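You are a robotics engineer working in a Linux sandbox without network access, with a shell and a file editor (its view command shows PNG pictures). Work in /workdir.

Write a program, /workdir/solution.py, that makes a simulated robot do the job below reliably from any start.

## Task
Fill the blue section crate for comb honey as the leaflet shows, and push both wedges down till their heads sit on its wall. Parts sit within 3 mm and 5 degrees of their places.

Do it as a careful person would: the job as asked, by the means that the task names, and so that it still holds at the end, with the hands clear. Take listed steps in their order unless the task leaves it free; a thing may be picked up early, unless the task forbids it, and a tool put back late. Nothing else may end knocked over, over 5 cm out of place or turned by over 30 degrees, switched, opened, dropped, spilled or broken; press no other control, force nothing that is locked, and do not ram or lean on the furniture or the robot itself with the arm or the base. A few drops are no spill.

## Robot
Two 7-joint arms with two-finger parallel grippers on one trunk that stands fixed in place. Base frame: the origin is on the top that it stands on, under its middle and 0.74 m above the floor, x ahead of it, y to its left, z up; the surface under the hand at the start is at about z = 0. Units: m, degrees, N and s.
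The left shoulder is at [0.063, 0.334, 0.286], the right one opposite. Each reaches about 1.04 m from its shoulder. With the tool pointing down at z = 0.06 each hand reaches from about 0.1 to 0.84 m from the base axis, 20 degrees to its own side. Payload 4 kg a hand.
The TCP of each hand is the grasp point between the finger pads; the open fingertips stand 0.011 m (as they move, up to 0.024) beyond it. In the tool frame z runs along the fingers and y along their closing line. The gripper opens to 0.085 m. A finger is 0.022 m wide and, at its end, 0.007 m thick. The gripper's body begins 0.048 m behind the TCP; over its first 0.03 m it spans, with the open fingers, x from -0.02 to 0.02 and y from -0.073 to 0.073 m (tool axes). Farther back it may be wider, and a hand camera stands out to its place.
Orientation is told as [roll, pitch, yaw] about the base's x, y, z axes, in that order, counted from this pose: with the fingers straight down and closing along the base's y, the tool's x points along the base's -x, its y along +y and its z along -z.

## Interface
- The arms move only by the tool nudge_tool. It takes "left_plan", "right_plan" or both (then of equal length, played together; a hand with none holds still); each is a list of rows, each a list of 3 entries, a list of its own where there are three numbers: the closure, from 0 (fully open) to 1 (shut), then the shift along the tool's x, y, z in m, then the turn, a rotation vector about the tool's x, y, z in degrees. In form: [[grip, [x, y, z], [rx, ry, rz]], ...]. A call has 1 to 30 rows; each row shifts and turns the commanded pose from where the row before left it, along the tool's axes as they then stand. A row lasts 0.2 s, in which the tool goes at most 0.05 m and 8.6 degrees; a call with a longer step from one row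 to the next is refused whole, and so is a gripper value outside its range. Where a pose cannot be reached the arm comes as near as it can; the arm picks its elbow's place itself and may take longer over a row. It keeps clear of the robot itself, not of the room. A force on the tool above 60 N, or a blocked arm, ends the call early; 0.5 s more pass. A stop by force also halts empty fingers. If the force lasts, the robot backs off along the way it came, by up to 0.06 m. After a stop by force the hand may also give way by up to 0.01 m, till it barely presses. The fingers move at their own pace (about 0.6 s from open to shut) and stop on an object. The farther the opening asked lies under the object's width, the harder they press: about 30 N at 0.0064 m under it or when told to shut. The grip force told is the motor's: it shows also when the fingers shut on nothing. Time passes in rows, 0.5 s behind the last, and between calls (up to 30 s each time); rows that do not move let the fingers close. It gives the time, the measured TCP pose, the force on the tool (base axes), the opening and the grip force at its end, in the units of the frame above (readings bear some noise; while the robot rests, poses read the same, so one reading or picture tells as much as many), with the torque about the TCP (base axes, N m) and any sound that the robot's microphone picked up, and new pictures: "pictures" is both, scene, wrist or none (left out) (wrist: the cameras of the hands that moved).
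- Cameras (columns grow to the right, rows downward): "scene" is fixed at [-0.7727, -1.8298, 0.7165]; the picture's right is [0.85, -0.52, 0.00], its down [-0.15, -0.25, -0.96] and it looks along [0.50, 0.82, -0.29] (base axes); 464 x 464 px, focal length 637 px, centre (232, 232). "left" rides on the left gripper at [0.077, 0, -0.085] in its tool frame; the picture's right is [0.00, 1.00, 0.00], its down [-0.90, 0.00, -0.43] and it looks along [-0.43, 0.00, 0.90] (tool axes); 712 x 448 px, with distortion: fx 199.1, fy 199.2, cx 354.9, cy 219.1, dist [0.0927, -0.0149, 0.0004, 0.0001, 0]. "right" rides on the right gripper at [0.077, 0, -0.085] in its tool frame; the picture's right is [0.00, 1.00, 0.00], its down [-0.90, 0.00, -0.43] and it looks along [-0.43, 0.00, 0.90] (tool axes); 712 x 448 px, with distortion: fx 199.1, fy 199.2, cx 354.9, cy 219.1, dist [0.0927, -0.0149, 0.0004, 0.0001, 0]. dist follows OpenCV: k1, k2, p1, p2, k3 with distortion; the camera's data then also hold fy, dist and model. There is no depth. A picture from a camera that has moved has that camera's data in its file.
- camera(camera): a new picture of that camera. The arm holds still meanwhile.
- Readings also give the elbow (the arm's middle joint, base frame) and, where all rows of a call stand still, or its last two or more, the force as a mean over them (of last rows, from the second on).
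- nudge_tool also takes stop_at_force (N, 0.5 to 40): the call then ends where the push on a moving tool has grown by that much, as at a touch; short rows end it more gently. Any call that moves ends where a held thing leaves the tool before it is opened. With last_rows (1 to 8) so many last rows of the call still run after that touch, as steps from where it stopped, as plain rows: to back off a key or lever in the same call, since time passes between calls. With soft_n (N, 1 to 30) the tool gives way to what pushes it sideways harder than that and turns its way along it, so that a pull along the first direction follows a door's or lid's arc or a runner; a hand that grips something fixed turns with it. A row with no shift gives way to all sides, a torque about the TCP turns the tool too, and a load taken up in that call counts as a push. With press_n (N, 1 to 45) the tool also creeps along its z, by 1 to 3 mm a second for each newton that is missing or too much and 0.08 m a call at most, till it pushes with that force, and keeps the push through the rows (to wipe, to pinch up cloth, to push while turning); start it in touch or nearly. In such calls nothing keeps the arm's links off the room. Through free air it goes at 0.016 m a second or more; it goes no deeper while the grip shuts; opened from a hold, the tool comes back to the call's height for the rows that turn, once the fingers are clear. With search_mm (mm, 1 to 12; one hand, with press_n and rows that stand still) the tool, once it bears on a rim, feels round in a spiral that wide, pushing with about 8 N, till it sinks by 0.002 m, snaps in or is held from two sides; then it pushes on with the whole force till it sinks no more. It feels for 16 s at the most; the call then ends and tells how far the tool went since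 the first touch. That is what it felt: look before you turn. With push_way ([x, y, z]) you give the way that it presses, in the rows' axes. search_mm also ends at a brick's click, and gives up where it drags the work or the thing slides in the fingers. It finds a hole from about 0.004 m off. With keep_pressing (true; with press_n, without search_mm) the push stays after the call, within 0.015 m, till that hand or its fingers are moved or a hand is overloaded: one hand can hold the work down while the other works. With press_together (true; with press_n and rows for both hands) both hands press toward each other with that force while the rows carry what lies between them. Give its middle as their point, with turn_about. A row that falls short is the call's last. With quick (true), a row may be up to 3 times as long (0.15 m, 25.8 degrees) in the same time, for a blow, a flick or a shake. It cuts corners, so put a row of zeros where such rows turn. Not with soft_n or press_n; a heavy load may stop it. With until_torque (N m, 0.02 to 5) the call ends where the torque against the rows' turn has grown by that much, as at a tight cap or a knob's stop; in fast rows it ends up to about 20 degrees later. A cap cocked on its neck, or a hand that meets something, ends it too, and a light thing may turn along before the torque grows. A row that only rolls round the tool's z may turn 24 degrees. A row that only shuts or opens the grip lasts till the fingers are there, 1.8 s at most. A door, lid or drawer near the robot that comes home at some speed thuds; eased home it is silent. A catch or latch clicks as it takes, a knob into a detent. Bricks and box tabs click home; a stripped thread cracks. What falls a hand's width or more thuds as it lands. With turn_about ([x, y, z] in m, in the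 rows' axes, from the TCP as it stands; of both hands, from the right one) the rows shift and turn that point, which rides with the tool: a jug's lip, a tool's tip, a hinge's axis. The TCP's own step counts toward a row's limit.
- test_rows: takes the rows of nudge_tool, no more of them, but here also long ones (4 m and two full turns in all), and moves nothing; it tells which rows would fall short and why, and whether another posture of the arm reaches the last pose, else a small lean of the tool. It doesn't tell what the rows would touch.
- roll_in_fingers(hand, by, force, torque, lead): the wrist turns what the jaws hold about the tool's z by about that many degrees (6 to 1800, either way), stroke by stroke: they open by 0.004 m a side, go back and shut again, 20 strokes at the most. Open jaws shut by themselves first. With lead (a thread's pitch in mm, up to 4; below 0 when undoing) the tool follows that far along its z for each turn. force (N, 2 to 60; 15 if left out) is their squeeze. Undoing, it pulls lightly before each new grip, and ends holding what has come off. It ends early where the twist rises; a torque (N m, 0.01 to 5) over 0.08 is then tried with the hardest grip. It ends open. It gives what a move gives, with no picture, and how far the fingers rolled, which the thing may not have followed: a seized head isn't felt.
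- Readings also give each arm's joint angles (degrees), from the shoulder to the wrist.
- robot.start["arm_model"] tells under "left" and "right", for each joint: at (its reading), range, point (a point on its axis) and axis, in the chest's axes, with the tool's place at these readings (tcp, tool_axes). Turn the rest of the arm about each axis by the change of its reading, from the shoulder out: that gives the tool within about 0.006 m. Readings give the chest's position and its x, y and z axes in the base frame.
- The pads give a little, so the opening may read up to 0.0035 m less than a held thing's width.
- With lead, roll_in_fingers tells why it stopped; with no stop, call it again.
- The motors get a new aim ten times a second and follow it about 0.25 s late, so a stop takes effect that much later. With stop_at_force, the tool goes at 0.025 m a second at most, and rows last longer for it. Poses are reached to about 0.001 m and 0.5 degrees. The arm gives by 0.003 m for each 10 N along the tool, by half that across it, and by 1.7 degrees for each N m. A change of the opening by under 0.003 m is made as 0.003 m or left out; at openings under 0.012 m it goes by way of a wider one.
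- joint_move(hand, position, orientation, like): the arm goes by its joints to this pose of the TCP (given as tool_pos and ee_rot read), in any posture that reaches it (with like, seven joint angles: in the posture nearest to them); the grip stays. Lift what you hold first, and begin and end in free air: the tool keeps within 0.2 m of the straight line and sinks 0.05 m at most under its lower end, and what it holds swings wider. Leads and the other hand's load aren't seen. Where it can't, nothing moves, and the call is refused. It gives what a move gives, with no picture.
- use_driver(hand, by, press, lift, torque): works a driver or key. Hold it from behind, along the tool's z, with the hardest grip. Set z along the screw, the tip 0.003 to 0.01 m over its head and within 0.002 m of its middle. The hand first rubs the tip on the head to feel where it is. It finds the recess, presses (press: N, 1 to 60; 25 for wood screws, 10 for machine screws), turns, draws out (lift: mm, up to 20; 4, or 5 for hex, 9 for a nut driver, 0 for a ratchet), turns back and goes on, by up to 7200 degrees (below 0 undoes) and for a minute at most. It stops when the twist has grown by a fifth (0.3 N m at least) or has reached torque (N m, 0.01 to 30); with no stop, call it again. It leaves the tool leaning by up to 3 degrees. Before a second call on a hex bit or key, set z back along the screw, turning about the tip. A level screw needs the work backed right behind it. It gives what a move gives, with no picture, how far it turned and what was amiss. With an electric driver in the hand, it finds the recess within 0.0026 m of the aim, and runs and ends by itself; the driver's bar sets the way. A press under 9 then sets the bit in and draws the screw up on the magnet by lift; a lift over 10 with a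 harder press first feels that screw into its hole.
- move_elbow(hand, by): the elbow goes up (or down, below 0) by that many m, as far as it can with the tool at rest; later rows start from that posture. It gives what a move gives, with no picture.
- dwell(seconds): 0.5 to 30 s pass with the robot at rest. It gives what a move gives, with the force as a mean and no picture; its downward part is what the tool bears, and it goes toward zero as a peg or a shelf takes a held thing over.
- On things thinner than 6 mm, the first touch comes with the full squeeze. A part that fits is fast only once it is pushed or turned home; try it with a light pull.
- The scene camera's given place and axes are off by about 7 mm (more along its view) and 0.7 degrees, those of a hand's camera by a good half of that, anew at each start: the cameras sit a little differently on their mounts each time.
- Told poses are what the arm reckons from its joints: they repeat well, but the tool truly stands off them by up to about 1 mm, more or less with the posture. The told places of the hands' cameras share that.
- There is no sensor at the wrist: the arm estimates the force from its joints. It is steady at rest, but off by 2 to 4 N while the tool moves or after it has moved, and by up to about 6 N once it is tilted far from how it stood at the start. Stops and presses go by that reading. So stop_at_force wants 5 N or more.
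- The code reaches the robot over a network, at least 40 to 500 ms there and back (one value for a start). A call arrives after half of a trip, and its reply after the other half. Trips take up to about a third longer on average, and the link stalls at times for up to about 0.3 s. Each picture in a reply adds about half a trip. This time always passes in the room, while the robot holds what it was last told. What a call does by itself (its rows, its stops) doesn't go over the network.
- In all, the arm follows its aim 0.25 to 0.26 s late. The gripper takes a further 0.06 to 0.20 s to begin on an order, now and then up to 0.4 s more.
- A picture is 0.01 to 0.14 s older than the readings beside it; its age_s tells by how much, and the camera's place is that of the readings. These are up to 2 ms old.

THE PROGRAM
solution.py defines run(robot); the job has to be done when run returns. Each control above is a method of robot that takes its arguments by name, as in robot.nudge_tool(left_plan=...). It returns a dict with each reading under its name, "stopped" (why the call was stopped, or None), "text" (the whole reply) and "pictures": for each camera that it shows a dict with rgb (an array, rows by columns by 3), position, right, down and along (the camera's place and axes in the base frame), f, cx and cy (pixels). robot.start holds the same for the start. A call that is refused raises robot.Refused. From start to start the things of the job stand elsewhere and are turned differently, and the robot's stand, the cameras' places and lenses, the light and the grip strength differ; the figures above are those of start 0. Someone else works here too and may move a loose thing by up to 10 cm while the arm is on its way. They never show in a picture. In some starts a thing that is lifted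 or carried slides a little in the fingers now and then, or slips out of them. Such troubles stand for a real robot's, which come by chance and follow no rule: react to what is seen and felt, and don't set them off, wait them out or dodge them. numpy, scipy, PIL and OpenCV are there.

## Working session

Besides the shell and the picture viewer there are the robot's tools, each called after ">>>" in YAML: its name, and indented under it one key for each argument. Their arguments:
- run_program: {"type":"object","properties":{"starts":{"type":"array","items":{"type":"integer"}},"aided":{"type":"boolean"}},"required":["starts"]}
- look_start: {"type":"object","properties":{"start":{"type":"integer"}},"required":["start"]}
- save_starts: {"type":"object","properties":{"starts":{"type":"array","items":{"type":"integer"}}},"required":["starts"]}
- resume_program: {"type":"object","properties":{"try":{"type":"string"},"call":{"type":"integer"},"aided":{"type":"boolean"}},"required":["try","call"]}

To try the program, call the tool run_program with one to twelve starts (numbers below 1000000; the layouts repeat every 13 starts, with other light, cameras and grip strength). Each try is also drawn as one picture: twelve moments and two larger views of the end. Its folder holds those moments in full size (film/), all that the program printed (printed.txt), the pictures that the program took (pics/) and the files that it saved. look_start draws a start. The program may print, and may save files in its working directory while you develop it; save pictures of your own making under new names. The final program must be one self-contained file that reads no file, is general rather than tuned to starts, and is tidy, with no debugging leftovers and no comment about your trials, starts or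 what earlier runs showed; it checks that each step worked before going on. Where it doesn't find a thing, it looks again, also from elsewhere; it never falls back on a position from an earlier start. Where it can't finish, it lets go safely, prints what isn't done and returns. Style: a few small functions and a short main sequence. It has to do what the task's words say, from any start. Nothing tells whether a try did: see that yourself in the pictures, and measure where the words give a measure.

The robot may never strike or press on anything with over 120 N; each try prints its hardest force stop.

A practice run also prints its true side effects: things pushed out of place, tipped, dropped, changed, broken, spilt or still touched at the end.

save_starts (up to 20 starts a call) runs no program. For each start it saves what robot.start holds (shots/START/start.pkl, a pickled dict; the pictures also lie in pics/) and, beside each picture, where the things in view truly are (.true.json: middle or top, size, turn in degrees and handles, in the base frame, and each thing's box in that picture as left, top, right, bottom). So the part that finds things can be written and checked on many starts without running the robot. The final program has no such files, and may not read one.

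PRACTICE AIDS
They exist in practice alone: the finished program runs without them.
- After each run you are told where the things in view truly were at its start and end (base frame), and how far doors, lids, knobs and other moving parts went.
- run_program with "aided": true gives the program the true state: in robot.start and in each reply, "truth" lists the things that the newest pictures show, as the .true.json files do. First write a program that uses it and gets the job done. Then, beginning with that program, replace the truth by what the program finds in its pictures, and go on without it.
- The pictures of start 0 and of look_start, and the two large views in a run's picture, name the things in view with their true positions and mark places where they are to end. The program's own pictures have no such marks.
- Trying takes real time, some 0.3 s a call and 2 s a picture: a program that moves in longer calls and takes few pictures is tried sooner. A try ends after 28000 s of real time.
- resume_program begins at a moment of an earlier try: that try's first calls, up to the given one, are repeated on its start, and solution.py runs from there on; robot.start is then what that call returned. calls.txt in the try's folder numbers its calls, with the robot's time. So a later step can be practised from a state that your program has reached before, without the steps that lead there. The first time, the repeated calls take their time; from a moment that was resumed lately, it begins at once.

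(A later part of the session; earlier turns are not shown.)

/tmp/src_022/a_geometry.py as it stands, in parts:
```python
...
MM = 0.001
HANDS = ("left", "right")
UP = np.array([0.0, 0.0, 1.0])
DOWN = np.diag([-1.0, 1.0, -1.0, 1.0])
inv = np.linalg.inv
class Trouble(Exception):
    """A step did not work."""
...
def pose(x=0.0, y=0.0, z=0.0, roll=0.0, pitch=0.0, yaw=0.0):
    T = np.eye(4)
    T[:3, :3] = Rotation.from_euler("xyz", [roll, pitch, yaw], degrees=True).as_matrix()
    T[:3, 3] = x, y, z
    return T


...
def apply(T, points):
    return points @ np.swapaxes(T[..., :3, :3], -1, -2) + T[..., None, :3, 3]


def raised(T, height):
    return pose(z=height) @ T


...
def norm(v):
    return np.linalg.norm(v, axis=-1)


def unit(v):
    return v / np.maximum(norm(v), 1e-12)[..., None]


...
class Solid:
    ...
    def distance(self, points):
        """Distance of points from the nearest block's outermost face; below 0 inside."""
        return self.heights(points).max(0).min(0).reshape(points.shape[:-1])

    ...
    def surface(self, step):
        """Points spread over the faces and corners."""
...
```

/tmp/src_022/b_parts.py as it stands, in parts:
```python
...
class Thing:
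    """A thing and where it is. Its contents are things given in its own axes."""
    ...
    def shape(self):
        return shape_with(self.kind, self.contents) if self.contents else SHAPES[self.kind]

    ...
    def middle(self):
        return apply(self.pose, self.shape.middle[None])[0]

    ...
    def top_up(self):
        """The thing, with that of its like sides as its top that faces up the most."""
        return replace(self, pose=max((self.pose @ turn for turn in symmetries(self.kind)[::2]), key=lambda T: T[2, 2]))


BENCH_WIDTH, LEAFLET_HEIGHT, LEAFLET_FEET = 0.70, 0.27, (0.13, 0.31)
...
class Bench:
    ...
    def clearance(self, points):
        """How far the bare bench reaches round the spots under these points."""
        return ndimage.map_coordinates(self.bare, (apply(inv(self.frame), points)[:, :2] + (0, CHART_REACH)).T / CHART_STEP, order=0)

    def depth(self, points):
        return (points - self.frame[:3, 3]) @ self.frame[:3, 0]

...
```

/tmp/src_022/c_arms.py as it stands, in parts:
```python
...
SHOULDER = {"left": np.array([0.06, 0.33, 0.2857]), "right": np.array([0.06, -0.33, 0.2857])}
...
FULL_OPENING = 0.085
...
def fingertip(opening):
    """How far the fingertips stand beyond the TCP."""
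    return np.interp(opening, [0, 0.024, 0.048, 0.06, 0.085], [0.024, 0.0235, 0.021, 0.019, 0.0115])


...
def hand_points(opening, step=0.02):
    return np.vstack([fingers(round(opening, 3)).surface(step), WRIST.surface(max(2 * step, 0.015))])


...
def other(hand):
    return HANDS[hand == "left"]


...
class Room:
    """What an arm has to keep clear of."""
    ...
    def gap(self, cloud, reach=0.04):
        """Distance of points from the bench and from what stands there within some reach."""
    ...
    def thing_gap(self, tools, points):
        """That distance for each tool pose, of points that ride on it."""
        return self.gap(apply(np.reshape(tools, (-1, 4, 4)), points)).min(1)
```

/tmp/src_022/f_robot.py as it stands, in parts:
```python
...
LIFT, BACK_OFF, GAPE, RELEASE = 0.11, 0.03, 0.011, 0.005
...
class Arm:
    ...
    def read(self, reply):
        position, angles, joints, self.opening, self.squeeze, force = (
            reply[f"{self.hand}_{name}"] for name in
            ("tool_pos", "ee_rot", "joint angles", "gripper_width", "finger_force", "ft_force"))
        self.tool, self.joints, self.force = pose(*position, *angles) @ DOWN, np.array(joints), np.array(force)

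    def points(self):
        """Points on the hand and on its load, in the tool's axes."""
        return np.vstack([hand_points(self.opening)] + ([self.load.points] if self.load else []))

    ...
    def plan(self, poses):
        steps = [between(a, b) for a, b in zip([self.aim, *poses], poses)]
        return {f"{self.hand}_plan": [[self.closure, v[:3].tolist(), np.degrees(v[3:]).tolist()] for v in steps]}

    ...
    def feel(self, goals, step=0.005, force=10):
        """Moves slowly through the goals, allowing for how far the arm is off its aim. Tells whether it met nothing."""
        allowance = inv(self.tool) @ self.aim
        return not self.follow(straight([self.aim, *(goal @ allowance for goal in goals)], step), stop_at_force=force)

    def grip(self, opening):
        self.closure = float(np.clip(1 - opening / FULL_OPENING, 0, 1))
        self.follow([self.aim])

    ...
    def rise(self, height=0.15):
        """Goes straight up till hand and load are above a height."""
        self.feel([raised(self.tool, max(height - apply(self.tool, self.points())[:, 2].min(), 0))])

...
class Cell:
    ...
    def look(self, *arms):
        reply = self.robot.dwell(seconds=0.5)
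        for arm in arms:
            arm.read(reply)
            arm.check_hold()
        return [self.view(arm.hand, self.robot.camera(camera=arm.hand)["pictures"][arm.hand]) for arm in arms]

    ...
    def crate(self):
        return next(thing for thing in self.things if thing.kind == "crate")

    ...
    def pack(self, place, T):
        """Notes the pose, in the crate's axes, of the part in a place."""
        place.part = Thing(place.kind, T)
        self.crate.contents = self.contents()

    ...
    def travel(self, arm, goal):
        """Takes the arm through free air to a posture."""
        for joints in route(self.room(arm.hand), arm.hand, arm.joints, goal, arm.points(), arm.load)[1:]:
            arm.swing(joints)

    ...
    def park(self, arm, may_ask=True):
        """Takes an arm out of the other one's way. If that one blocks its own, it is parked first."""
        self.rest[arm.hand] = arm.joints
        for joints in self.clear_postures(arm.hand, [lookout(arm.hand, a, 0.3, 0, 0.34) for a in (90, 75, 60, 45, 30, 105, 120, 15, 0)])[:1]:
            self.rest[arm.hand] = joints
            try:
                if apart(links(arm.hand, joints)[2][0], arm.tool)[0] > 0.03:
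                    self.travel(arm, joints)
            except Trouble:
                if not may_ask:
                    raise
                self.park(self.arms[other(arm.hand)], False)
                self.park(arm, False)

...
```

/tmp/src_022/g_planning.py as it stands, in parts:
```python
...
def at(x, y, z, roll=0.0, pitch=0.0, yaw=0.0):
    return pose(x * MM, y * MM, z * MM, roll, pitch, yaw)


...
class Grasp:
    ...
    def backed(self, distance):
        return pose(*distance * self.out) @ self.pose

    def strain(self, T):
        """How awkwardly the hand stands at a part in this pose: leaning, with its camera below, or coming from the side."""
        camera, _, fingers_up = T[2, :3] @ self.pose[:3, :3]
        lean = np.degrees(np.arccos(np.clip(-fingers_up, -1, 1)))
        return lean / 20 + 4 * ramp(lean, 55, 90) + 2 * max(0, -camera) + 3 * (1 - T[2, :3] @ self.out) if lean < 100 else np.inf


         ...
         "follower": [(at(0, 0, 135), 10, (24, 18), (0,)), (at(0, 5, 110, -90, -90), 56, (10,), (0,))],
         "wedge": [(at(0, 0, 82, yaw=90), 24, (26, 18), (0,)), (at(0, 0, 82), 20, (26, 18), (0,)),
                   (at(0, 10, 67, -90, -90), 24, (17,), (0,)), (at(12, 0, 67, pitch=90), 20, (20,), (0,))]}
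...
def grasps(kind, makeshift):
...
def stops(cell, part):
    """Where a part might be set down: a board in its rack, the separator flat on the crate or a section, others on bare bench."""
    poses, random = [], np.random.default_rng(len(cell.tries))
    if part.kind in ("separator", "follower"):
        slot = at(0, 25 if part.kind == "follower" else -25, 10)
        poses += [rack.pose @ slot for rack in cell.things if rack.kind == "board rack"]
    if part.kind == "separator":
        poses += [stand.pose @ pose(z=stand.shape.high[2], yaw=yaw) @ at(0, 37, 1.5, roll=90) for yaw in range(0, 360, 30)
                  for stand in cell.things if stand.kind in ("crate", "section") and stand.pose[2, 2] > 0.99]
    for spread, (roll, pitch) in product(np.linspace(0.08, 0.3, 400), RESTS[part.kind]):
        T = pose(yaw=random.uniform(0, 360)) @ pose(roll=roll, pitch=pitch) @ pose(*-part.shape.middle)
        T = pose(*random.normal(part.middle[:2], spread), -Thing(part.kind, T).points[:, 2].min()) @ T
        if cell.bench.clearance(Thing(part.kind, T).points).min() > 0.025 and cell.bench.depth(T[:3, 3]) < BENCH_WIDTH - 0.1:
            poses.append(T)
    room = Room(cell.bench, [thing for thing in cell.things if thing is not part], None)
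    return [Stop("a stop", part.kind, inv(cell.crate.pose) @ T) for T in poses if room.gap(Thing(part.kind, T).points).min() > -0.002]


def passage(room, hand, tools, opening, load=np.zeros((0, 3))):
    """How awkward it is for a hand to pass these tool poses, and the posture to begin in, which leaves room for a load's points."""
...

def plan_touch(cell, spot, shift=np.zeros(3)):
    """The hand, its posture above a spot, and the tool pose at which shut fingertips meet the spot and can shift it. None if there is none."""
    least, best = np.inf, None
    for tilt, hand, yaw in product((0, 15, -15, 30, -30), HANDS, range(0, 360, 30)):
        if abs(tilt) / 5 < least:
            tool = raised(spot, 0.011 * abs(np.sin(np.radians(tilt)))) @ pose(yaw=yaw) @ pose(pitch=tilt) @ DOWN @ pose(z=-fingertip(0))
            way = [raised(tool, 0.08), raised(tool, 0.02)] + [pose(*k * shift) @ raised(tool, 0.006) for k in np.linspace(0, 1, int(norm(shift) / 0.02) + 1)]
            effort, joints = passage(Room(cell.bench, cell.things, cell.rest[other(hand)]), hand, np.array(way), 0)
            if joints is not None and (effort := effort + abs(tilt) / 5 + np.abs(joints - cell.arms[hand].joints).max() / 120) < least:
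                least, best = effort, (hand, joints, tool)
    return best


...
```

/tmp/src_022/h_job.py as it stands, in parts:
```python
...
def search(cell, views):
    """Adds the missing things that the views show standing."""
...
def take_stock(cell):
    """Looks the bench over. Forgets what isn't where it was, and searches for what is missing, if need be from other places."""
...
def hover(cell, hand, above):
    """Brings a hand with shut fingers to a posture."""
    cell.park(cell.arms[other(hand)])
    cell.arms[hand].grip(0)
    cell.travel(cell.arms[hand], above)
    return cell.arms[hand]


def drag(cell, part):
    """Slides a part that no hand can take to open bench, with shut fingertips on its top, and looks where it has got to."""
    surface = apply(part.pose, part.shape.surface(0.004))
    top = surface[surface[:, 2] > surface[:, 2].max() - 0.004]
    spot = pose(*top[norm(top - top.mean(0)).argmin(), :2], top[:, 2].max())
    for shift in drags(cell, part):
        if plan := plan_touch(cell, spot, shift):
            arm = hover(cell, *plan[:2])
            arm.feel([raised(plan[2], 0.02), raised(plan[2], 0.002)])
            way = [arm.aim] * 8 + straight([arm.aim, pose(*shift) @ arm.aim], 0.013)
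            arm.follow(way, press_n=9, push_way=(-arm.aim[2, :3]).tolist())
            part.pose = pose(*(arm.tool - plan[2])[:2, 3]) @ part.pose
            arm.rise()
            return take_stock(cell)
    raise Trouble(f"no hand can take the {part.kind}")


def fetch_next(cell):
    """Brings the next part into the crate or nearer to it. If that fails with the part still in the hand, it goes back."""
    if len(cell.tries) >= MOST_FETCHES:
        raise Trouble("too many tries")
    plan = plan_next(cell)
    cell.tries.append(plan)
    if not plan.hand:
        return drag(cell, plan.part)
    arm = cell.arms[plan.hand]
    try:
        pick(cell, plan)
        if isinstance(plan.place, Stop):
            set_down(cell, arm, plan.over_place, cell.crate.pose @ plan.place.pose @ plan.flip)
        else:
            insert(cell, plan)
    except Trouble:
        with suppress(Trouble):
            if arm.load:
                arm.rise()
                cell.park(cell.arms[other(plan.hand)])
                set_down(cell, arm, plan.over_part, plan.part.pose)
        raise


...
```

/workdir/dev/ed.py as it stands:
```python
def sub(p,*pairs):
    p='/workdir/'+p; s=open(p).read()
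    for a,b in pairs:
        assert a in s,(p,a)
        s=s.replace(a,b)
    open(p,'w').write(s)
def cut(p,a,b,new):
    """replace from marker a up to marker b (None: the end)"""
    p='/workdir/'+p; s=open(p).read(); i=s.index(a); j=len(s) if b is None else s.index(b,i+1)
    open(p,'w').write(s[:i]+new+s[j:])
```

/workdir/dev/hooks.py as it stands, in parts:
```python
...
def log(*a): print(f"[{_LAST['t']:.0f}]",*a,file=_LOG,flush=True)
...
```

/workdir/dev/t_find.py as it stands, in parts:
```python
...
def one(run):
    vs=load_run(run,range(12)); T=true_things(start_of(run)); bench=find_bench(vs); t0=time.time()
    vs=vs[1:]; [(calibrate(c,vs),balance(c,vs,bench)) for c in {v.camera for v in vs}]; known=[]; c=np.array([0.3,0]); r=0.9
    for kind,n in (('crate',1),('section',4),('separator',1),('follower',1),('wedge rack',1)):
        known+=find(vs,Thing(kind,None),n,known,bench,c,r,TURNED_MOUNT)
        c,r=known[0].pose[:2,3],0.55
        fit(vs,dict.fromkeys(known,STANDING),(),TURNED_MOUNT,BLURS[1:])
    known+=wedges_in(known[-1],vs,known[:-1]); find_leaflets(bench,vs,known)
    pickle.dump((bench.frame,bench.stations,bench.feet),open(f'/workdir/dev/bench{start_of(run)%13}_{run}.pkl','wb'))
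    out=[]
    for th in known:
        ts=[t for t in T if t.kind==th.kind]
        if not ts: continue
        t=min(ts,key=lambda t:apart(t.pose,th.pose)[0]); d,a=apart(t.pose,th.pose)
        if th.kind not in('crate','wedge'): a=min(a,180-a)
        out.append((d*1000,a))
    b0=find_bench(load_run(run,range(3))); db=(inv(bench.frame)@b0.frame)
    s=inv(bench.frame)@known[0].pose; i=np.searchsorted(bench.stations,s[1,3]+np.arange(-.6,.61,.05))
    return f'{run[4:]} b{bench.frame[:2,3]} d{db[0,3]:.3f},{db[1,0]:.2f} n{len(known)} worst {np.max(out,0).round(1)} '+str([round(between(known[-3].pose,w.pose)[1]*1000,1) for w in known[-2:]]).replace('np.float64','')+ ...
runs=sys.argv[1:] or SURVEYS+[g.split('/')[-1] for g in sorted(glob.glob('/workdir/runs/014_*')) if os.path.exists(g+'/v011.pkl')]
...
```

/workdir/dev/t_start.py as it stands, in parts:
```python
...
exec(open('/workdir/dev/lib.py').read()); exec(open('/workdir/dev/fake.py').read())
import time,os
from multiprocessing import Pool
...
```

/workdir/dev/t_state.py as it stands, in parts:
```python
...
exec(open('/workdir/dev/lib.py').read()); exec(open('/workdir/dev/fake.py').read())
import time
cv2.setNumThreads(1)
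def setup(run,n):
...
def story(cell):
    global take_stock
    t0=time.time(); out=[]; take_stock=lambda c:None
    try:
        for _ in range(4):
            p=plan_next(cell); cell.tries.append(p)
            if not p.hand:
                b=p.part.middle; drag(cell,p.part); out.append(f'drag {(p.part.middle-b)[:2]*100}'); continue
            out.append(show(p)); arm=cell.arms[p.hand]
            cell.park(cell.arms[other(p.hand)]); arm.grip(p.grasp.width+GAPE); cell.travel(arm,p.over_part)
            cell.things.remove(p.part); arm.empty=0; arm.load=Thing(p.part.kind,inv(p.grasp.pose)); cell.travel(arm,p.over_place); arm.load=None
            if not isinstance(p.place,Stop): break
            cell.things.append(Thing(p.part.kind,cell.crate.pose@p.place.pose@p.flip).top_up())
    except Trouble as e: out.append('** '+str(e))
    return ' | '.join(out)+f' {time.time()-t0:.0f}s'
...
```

```bash
cd /workdir && python - <<'E'
exec(open('dev/ed.py').read())
cut('src/g_planning.py','def plan_touch(',None,'''def plan_touch(cell, spot, shift=np.zeros(3), loose=None):
    """The hand, its posture above a spot, and the tool pose at which shut fingertips meet the spot, or None.

    From there they can also go by a shift, with only a loose part in their way."""
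    least, best = np.inf, None
    for tilt, hand, yaw in product((0, 15, -15, 30, -30), HANDS, range(0, 360, 30)):
        if abs(tilt) / 5 < least:
            tool = raised(spot, 0.011 * abs(np.sin(np.radians(tilt)))) @ pose(yaw=yaw) @ pose(pitch=tilt) @ DOWN @ pose(z=-fingertip(0))
            down = np.array([raised(tool, height) for height in (0.12, 0.08, 0.04, 0.02, 0.003)])
            way = np.array([*down, *(pose(*k * shift) @ down[-1] for k in np.linspace(0, 1, 6))])
            room = Room(cell.bench, [thing for thing in cell.things if thing is not loose], cell.rest[other(hand)])
            effort, joints = passage(room, hand, way, 0)
            if joints is not None and cell.room(hand).thing_gap(down, hand_points(0, 0.005)).min() > MM:
                effort += abs(tilt) / 5 + np.abs(joints - cell.arms[hand].joints).max() / 120
                least, best = min((least, best), (effort, (hand, joints, tool)), key=lambda option: option[0])
    return best


def pushes(cell, part):
    """How a part can be pushed to open bench, the best first: the spot behind it, and the shift."""
    room = Room(cell.bench, [thing for thing in cell.things if thing is not part], None)
    shifts = [length * pose(yaw=yaw)[:3, 0] for length, yaw in product((0.04, 0.07, 0.1, 0.13), range(0, 360, 15))]
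    foot = np.r_[part.points.mean(0)[:2], max(part.points[:, 2].min(), 0) + MM]
    for shift in sorted(shifts, key=lambda shift: 0.1 * norm(shift) - min(cell.bench.clearance(part.points + shift).min(), 0.09)):
        way = part.points + 0.004 * UP + np.linspace(0, 1, 21)[:, None, None] * shift
        gaps = room.gap(way).min(1)
        if gaps.min() > min(gaps[0], 0.003) - MM and cell.bench.depth(way[-1]).max() < BENCH_WIDTH - 0.05:
            line = foot - np.arange(0.2, 0, -0.002)[:, None] * unit(shift)
            behind = line[(part.shape.distance(apply(inv(part.pose), line)) < 0.012).argmax()]
            yield pose(*behind), shift + 0.005 * unit(shift)
''')
cut('src/h_job.py','def drag(','def fetch_next','''def push(cell, part):
    """Pushes a part that no hand can take to open bench, and looks where it has got to."""
    for spot, shift in pushes(cell, part):
        if plan := plan_touch(cell, spot, shift, part):
            arm, behind = hover(cell, *plan[:2]), raised(plan[2], MM)
            if arm.feel([behind]):
                arm.feel([pose(*shift) @ behind])
                part.pose = pose(*(arm.tool - behind)[:2, 3]) @ part.pose
            arm.rise()
            return take_stock(cell)
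    raise Trouble(f"no hand can take the {part.kind}")


''')
sub('src/h_job.py',('return drag(cell, plan.part)','return push(cell, plan.part)'))
sub('src/f_robot.py',('''                    self.travel(arm, joints)
                    views += self.look(arm)''','''                    self.travel(arm, joints)
                    if arm.closure:
                        arm.grip(FULL_OPENING)
                    views += self.look(arm)'''))
sub('dev/t_state.py',("drag(cell,p.part); out.append(f'drag","push(cell,p.part); out.append(f'push"))
E
cat > dev/t_mc.py <<'E'
# fallen parts at random: is there a plan?
exec(open('/workdir/dev/t_state.py').read().split("if sys.argv[0]")[0])
from multiprocessing import Pool
import re
RUNS={0:'021_start208',1:'021_start196',2:'022_start301',3:'021_start198',4:'021_start199',5:'022_start304',6:'021_start201',7:'020_start20',8:'021_start203',9:'020_start9',10:'021_start205',11:'021_start206',12:'021_start207'}
LIE={'wedge':[(90,0),(-90,0),(0,90),(0,-90)],'section':[(90,0),(90,0),(0,0)],'separator':[(90,0)],'follower':[(90,0),(-90,0)]}
def make(lay,kind,seed):
    run=RUNS[lay]; rnd=np.random.default_rng([lay,seed,len(kind)])
    n=int(re.search(r'v(\d+)',open(f'/workdir/runs/{run}/log.txt').read().split('PLAN')[1]).group(1))
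    cell=setup(run,n); order=[p for p in cell.places]; k=[i for i,p in enumerate(order) if p.kind==kind]; k=k[rnd.integers(len(k))]
    for p in order[:k]:
        cell.things.remove(rnd.permutation([t for t in cell.things if t.kind==p.kind])[0]); cell.pack(p,p.pose)
    part=rnd.permutation([t for t in cell.things if t.kind==kind])[0]; cell.things.remove(part)
    a,b=part.middle[:2],cell.crate.pose[:2,3]
    while True:
        r,p=LIE[kind][rnd.integers(len(LIE[kind]))]
        T=pose(yaw=rnd.uniform(0,360))@pose(roll=r,pitch=p)@pose(*-part.shape.middle)
        T=pose(*rnd.normal(a+rnd.random()*(b-a),0.06),-Thing(kind,T).points[:,2].min())@T; t=Thing(kind,T).top_up(); pts=apply(t.pose,t.shape.surface(0.01))
        if Room(cell.bench,cell.things,None).gap(pts+0.002*UP).min()>0 and cell.bench.depth(t.middle)<0.68 and min(norm((pts-s)[:,:2]).min() for s in (*SHOULDER.values(),0))>0.055: break
    others=[x for x in cell.things if x.kind==kind]
    for x,p in zip(others,[p for p in order[k+1:] if p.kind==kind]): cell.things.remove(x); cell.pack(p,p.pose)
    if kind=='section':
        for i,p in enumerate(order[1:5]): p.part=None
        for p in order[1:4]: cell.pack(p,p.pose)
    cell.things.append(t); return cell,t
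def one(a):
    cell,t=make(*a); room=Room(cell.bench,[x for x in cell.things if x is not t],None)
    near=min(room.things,key=lambda x:x.shape.distance(apply(inv(x.pose),t.points)).min())
    s=f"{a} {t.middle[:2]} depth {cell.bench.depth(t.middle):.2f} {near.kind} {near.shape.distance(apply(inv(near.pose),t.points)).min()*1000:.0f} post {min(norm((t.middle-s)[:2]) for s in (*SHOULDER.values(),0)):.2f}: "
    return s+story(cell)
if __name__=='__main__':
    jobs=eval(sys.argv[1])
    with Pool(2,maxtasksperchild=4) as p:
        for l in p.imap(one,jobs): print(l,flush=True)
E
export OMP_NUM_THREADS=1; timeout 570 python dev/t_mc.py "[(l,'wedge',s) for s in range(3) for l in range(13)]"
```

```text
(0, 'wedge', 0) [-0.001 -0.589] depth 0.64 wedge rack 46 post 0.27: push [ 3.494 13.04 ] | push [4.347 1.165] | push [-1.165  4.347] | ** no hand can take the wedge 92s
(1, 'wedge', 0) [ 0.123 -0.076] depth 0.47 crate 5 post 0.14: push [-4.5  0. ] | push [-4.5 -0. ] | push [-4.347  1.165] | ** no hand can take the wedge 83s
(2, 'wedge', 0) [0.429 0.643] depth 0.67 wedge rack 2 post 0.48: ** no hand can take the wedge 17s
(3, 'wedge', 0) [ 0.313 -0.059] depth 0.55 wedge rack 23 post 0.32: push [-1.165  4.347] | push [ 3.494 13.04 ] | push [4.347 1.165] | push [-4.5  0. ] 156s
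(4, 'wedge', 0) [ 0.239 -0.176] depth 0.48 crate 7 post 0.24: ** no hand can take the wedge 57s
(5, 'wedge', 0) [0.705 0.332] depth 0.55 wedge rack 7 post 0.65: STOP z12 l e6 w8 lean 0>0 | in l e16 w20 lean 60>30 16s
(6, 'wedge', 0) [0.35492773 0.14176887] depth 0.29 crate 16 post 0.35: STOP z12 l e5 w20 lean 20>20 | in l e17 w20 lean 50>40 29s
(7, 'wedge', 0) [0.61021631 0.20857465] depth 0.56 wedge rack 40 post 0.56: push [ 2.71759997 10.14222118] | push [-1.1646857   4.34666622] | push [ 1.1646857  -4.34666622] | push [-1.1646857   4.34666622] 153s
(8, 'wedge', 0) [0.273 0.597] depth 0.57 crate 2 post 0.34: STOP z10 l e6 w24 lean 20>20 | in l e13 w24 lean 40>50 17s
(9, 'wedge', 0) [ 0.228 -0.151] depth 0.47 wedge rack 5 post 0.25: ** no hand can take the wedge 11s
(10, 'wedge', 0) [0.18906796 0.66415633] depth 0.48 board rack 14 post 0.36: STOP z13 l e3 w20 lean 10>10 | in l e15 w20 lean 50>40 7s
(11, 'wedge', 0) [0.19709506 0.4190271 ] depth 0.44 board rack 29 post 0.16: push [-10.14222118   2.71759997] | push [ 3.18198052 -3.18198052] | push [-4.34666622  1.1646857 ] | ** no hand can take the wedge 49s
(12, 'wedge', 0) [ 0.29738273 -0.63334567] depth 0.34 board rack 6 post 0.39: push [ 9.09326674 -5.25      ] | push [  6.75       -11.69134295] | push [-2.25       -3.89711432] | push [-2.25       -3.89711432] 99s
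(0, 'wedge', 1) [ 0.04713152 -0.42799308] depth 0.59 wedge rack 39 post 0.10: in r e26 w20 lean 30>60 2s
(1, 'wedge', 1) [ 0.08104651 -0.07541497] depth 0.51 crate 4 post 0.11: push [-1.1646857   4.34666622] | ** no hand can take the wedge 68s
(2, 'wedge', 1) [0.30483005 0.5829955 ] depth 0.54 wedge rack 17 post 0.35: STOP z12 l e2 w20 lean 0>0 | in l e18 w20 lean 50>40 19s
(3, 'wedge', 1) [ 0.31818774 -0.17237937] depth 0.56 wedge rack 22 post 0.30: STOP z12 r e3 w20 lean 0>0 | in r e18 w20 lean 50>40 35s
(4, 'wedge', 1) [ 0.20843082 -0.14536073] depth 0.45 board rack 2 post 0.24: ** no hand can take the wedge 56s
(5, 'wedge', 1) [0.52346411 0.34045334] depth 0.42 wedge rack 41 post 0.46: STOP z10 l e1 w24 lean 0>0 | in r e13 w24 lean 50>40 25s
(6, 'wedge', 1) [ 0.16908489 -0.00083414] depth 0.48 wedge rack 2 post 0.17: STOP z10 l e6 w24 lean 10>10 | in r e19 w24 lean 40>50 31s
(7, 'wedge', 1) [0.65055132 0.37225117] depth 0.48 board rack 0 post 0.59: ** no hand can take the wedge 44s
```

```bash
cd /workdir && cat > dev/t_why.py <<'E'
exec(open('/workdir/dev/t_mc.py').read().split("if __name__")[0])
from collections import Counter
def why(a):
    cell,t=make(*a); kind=t.kind; crate=cell.crate; place=next(p for p in cell.places if not p.part)
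    def room(h): return Room(cell.bench,[x for x in cell.things if x is not t],cell.rest[other(h)])
    def fetch(part,g,h):
        tools=[raised(part.pose@g.backed(d),up) for d,up in ((0.025,LIFT-0.025),(0.025,0),(0,0))]
        r=room(h); r.things=r.things+[part]
        return passage(r,h,np.array(tools),g.width+GAPE,Thing(kind,inv(g.pose)).points)[0]
    def bring(g,h):
        legs,leaving=(place.tools(g.backed(d)) for d in (0,BACK_OFF))
        return passage(room(h),h,crate.pose@np.array([l[0] for l in legs[:-1]]+legs[-1]+leaving[-1]),g.width+RELEASE,Thing(kind,inv(g.pose)).points)[0]
    ok=[(g,h) for g in grasps(kind,False) for h in HANDS if g.strain(place.pose)<99 and bring(g,h)<99]
    leans=Counter((h[0],int(g.width*1000),tuple(np.round(g.pose[:2,2],1))) for g,h in ok if g.pose[2,2]>-0.9)
    f=[(g,h) for g in grasps(kind,False)+grasps(kind,True) for h in HANDS if g.strain(t.pose)<99 and fetch(t,g,h)<99]
    S=stops(cell,t); n=0
    for s in S[:80]:
        th=Thing(kind,crate.pose@s.pose); n+=any(g.strain(th.pose)<99 and fetch(th,g,h)<99 for g,h in ok)
    return f"{a} up {t.pose[2,:3].round()} fetchable {len(f)} bring {len(ok)} stops {len(S)} good {n}\n    {sorted(leans)}"
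with Pool(2) as p:
    for l in p.imap(why,eval(sys.argv[1])): print(l.replace('np.float64',''),flush=True)
E
export OMP_NUM_THREADS=1; timeout 570 python dev/t_why.py "[(l,'wedge',0) for l in (0,1,2,3,4,7,9,11,12)]"
```

```text
(0, 'wedge', 0) up [ 0. -1.  0.] fetchable 62 bring 67 stops 142 good 30
    [('l', 20, ((-0.9), (0.0))), ('l', 20, ((-0.8), (0.0))), ('l', 20, ((-0.6), (0.0))), ('l', 20, ((-0.5), (0.0))), ('r', 20, ((-0.9), (0.0))), ('r', 20, ((-0.8), (0.0))), ('r', 20, ((-0.6), (0.0))), ('r', 20, ((-0.5), (0.0))), ('r', 20, ((0.5), (0.0))), ('r', 20, ((0.6), (0.0))), ('r', 24, ((0.0), (0.5)))]
(1, 'wedge', 0) up [ 0. -1.  0.] fetchable 0 bring 142 stops 2 good 0
    [('l', 20, ((-0.6), (0.0))), ('l', 20, ((-0.5), (0.0))), ('l', 24, ((-0.0), (-0.8))), ('l', 24, ((-0.0), (-0.6))), ('l', 24, ((-0.0), (-0.5))), ('l', 24, ((0.0), (0.5))), ('l', 24, ((0.0), (0.6))), ('l', 24, ((0.0), (0.8))), ('l', 24, ((0.0), (0.9))), ('l', 24, ((-0.0), (1.0))), ('r', 20, ((-0.5), (0.0))), ('r', 24, ((-0.0), (-0.8))), ('r', 24, ((-0.0), (-0.6))), ('r', 24, ((-0.0), (-0.5))), ('r', 24, ((0.0), (0.5))), ('r', 24, ((0.0), (0.8))), ('r', 24, ((0.0), (0.9))), ('r', 24, ((-0.0), (1.0)))]
(2, 'wedge', 0) up [0. 1. 0.] fetchable 42 bring 74 stops 46 good 17
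    [('l', 20, ((-0.9), (0.0))), ('l', 20, ((-0.8), (0.0))), ('l', 20, ((-0.6), (0.0))), ('l', 20, ((-0.5), (0.0))), ('l', 24, ((0.0), (0.5))), ('l', 24, ((0.0), (0.6))), ('l', 24, ((0.0), (0.8))), ('l', 24, ((0.0), (0.9))), ('l', 24, ((-0.0), (1.0))), ('r', 20, ((0.6), (0.0)))]
(3, 'wedge', 0) up [-1.  0.  0.] fetchable 6 bring 116 stops 122 good 23
    [('l', 20, ((-0.9), (0.0))), ('l', 20, ((-0.8), (0.0))), ('l', 20, ((-0.6), (0.0))), ('l', 20, ((-0.5), (0.0))), ('l', 24, ((0.0), (0.5))), ('l', 24, ((0.0), (0.6))), ('r', 20, ((-0.9), (0.0))), ('r', 20, ((-0.8), (0.0))), ('r', 20, ((-0.6), (0.0))), ('r', 20, ((-0.5), (0.0))), ('r', 24, ((0.0), (0.5))), ('r', 24, ((0.0), (0.6))), ('r', 24, ((0.0), (0.8))), ('r', 24, ((0.0), (0.9))), ('r', 24, ((-0.0), (1.0)))]
(4, 'wedge', 0) up [0. 1. 0.] fetchable 42 bring 104 stops 73 good 31
    [('l', 20, ((-0.9), (0.0))), ('l', 20, ((-0.8), (0.0))), ('l', 20, ((-0.6), (0.0))), ('l', 20, ((-0.5), (0.0))), ('l', 24, ((0.0), (0.5))), ('r', 20, ((-0.9), (0.0))), ('r', 20, ((-0.8), (0.0))), ('r', 20, ((-0.6), (0.0))), ('r', 20, ((-0.5), (0.0))), ('r', 20, ((0.5), (0.0))), ('r', 20, ((0.6), (0.0))), ('r', 24, ((0.0), (0.5))), ('r', 24, ((0.0), (0.6))), ('r', 24, ((0.0), (0.8))), ('r', 24, ((0.0), (0.9)))]
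(7, 'wedge', 0) up [ 0. -1.  0.] fetchable 86 bring 65 stops 129 good 16
    [('l', 20, ((-0.6), (0.0))), ('l', 20, ((-0.5), (0.0))), ('l', 20, ((0.5), (0.0))), ('l', 20, ((0.6), (0.0))), ('l', 20, ((0.8), (0.0))), ('l', 20, ((0.9), (0.0))), ('l', 24, ((-0.0), (-0.8))), ('l', 24, ((-0.0), (-0.6))), ('l', 24, ((-0.0), (-0.5))), ('l', 24, ((0.0), (0.5))), ('r', 20, ((-0.6), (0.0))), ('r', 20, ((-0.5), (0.0)))]
(9, 'wedge', 0) up [ 0. -1.  0.] fetchable 0 bring 93 stops 106 good 23
    [('l', 20, ((0.5), (0.0))), ('l', 20, ((0.6), (0.0))), ('l', 24, ((0.0), (0.5))), ('l', 24, ((0.0), (0.6))), ('l', 24, ((0.0), (0.8))), ('l', 24, ((0.0), (0.9))), ('r', 20, ((0.5), (0.0))), ('r', 20, ((0.6), (0.0))), ('r', 24, ((0.0), (0.5))), ('r', 24, ((0.0), (0.6))), ('r', 24, ((0.0), (0.8))), ('r', 24, ((0.0), (0.9))), ('r', 24, ((-0.0), (1.0)))]
(11, 'wedge', 0) up [0. 1. 0.] fetchable 0 bring 88 stops 163 good 31
    [('l', 20, ((-0.9), (0.0))), ('l', 20, ((-0.8), (0.0))), ('l', 20, ((-0.6), (0.0))), ('l', 20, ((-0.5), (0.0))), ('l', 20, ((0.5), (0.0))), ('l', 20, ((0.6), (0.0))), ('l', 24, ((0.0), (0.5))), ('l', 24, ((0.0), (0.6))), ('l', 24, ((0.0), (0.8))), ('l', 24, ((0.0), (0.9))), ('r', 20, ((0.5), (0.0))), ('r', 20, ((0.6), (0.0)))]
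(12, 'wedge', 0) up [1. 0. 0.] fetchable 22 bring 123 stops 263 good 31
    [('l', 24, ((0.0), (0.5))), ('l', 24, ((0.0), (0.6))), ('l', 24, ((0.0), (0.8))), ('l', 24, ((0.0), (0.9))), ('l', 24, ((-0.0), (1.0))), ('r', 24, ((-0.0), (-0.9))), ('r', 24, ((-0.0), (-0.8))), ('r', 24, ((-0.0), (-0.6))), ('r', 24, ((-0.0), (-0.5))), ('r', 24, ((0.0), (0.5))), ('r', 24, ((0.0), (0.6))), ('r', 24, ((0.0), (0.8))), ('r', 24, ((0.0), (0.9))), ('r', 24, ((-0.0), (1.0)))]
```

```bash
cd /workdir && python - <<'E'
exec(open('dev/ed.py').read())
sub('src/g_planning.py',('''[(at(0, 0, 82, yaw=90), 24, (26, 18), (0,)), (at(0, 0, 82), 20, (26, 18), (0,)),''','''[(at(0, 0, 82, yaw=90), 24, (26, 18), (0, 4, -4)), (at(0, 0, 82), 20, (26, 18), (0,)),'''),
('''"""Where a part might be set down: a board in its rack, the separator flat on the crate or a section, others on bare bench."""''',
 '''"""Where a part might be set down: a board in its rack, the separator or a wedge flat on something tall, others on bare bench."""'''),
('''        T = pose(*random.normal(part.middle[:2], spread), -Thing(part.kind, T).points[:, 2].min()) @ T
''','''        T = raised(T, -Thing(part.kind, T).points[:, 2].min())
        if part.kind == "wedge" and spread < 0.088:
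            poses.append(cell.crate.pose @ at(random.choice((-65, 65)), 11, 113.5) @ T)
        T = pose(*random.normal(part.middle[:2], spread)) @ T
'''))
sub('dev/t_state.py',('''            if not p.hand:
''','''            if not p.hand and os.environ.get('NOPUSH'): out.append('NONE'); break
            if not p.hand:
'''),('import time','import time,os'),("{(p.part.middle-b)[:2]*100}","{((p.part.middle-b)[:2]*100).round()}"))
sub('dev/t_mc.py',('{t.middle[:2]}','{t.middle[:2].round(2)} up {t.pose[2,:3].round()}'))
E
export OMP_NUM_THREADS=1; NOPUSH=1 timeout 575 python dev/t_mc.py "[(l,'wedge',s) for s in range(2) for l in range(13)]"
```

```text
(0, 'wedge', 0) [-0.   -0.59] up [ 0. -1.  0.] depth 0.64 wedge rack 46 post 0.27: STOP z124 r e5 w24 lean 20>20 | in r e14 w24 lean 70>20 61s
(1, 'wedge', 0) [ 0.12 -0.08] up [ 0. -1.  0.] depth 0.47 crate 5 post 0.14: NONE 6s
(2, 'wedge', 0) [0.43 0.64] up [0. 1. 0.] depth 0.67 wedge rack 2 post 0.48: STOP z124 l e5 w24 lean 20>20 | in l e19 w24 lean 90>0 48s
(3, 'wedge', 0) [ 0.31 -0.06] up [-1.  0.  0.] depth 0.55 wedge rack 23 post 0.32: STOP z126 l e6 w20 lean 10>10 | in l e24 w20 lean 80>10 45s
(4, 'wedge', 0) [ 0.24 -0.18] up [0. 1. 0.] depth 0.48 crate 7 post 0.24: NONE 48s
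(5, 'wedge', 0) [0.71 0.33] up [1. 0. 0.] depth 0.55 wedge rack 7 post 0.65: STOP z126 l e4 w8 lean 0>0 | in l e16 w20 lean 60>30 33s
(6, 'wedge', 0) [0.35 0.14] up [-1.  0.  0.] depth 0.29 crate 16 post 0.35: STOP z126 l e6 w20 lean 20>20 | in r e14 w20 lean 70>20 35s
(7, 'wedge', 0) [0.61 0.21] up [ 0. -1.  0.] depth 0.56 wedge rack 40 post 0.56: STOP z124 l e1 w24 lean 0>0 | in l e13 w24 lean 70>20 56s
(8, 'wedge', 0) [0.27 0.6 ] up [0. 1. 0.] depth 0.57 crate 2 post 0.34: STOP z124 l e4 w24 lean 20>20 | in l e13 w24 lean 40>50 39s
(9, 'wedge', 0) [ 0.23 -0.15] up [ 0. -1.  0.] depth 0.47 wedge rack 5 post 0.25: NONE 5s
(10, 'wedge', 0) [0.19 0.66] up [1. 0. 0.] depth 0.48 board rack 14 post 0.36: STOP z126 l e5 w20 lean 10>10 | in l e15 w20 lean 50>40 34s
(11, 'wedge', 0) [0.2  0.42] up [0. 1. 0.] depth 0.44 board rack 29 post 0.16: NONE 5s
(12, 'wedge', 0) [ 0.3  -0.63] up [1. 0. 0.] depth 0.34 board rack 6 post 0.39: STOP z126 r e3 w8 lean 10>10 | in r e23 w20 lean 90>0 49s
(0, 'wedge', 1) [ 0.05 -0.43] up [1. 0. 0.] depth 0.59 wedge rack 39 post 0.10: in r e26 w20 lean 30>60 4s
(1, 'wedge', 1) [ 0.08 -0.08] up [0. 1. 0.] depth 0.51 crate 4 post 0.11: STOP z124 l e5 w24 lean 10>10 | in l e17 w24 lean 60>30 31s
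(2, 'wedge', 1) [0.3  0.58] up [1. 0. 0.] depth 0.54 wedge rack 17 post 0.35: STOP z126 l e3 w20 lean 0>0 | in l e17 w20 lean 50>40 35s
(3, 'wedge', 1) [ 0.32 -0.17] up [1. 0. 0.] depth 0.56 wedge rack 22 post 0.30: STOP z126 l e2 w20 lean 0>0 | in l e16 w20 lean 50>40 48s
(4, 'wedge', 1) [ 0.21 -0.15] up [0. 1. 0.] depth 0.45 board rack 2 post 0.24: STOP z124 l e7 w24 lean 20>20 | in r e20 w24 lean 90>0 49s
(5, 'wedge', 1) [0.52 0.34] up [0. 1. 0.] depth 0.42 wedge rack 41 post 0.46: STOP z123 l e1 w24 lean 0>0 | in l e11 w24 lean 60>30 15s
(6, 'wedge', 1) [ 0.17 -0.  ] up [0. 1. 0.] depth 0.48 wedge rack 2 post 0.17: STOP z123 r e6 w24 lean 10>10 | in r e11 w24 lean 40>50 19s
(7, 'wedge', 1) [0.65 0.37] up [ 0. -1.  0.] depth 0.48 board rack 0 post 0.59: STOP z124 l e2 w24 lean 0>0 | in l e13 w24 lean 70>20 37s
(8, 'wedge', 1) [0.27 0.61] up [1. 0. 0.] depth 0.56 crate 18 post 0.35: NONE 5s
(9, 'wedge', 1) [ 0.33 -0.19] up [ 0. -1.  0.] depth 0.57 crate 1 post 0.30: in r e18 w24 lean 50>40 2s
(10, 'wedge', 1) [0.19 0.67] up [0. 1. 0.] depth 0.49 board rack 9 post 0.37: STOP z123 l e3 w24 lean 20>20 | in r e12 w24 lean 40>50 41s
(11, 'wedge', 1) [0.29 0.47] up [-1.  0.  0.] depth 0.53 wedge rack 2 post 0.27: NONE 6s
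(12, 'wedge', 1) [ 0.11 -0.56] up [ 0. -1.  0.] depth 0.53 crate 23 post 0.24: STOP z124 r e9 w24 lean 10>10 | in r e11 w24 lean 40>50 11s
```

```bash
cd /workdir && export OMP_NUM_THREADS=1; (NOPUSH=1 python dev/t_mc.py "[(l,k,s) for k in ('section','follower','separator') for s in range(2) for l in range(13)]" > /tmp/mc_other.txt 2>&1; python dev/t_mc.py "[(1,'wedge',0),(4,'wedge',0),(9,'wedge',0),(11,'wedge',0),(8,'wedge',1),(11,'wedge',1)]" > /tmp/mc_push.txt 2>&1); cat /tmp/mc_other.txt /tmp/mc_push.txt
```

```text
Still running in the background as job /tmp/bash_jobs.1000/887c631f3f48 (pid 14072).
```

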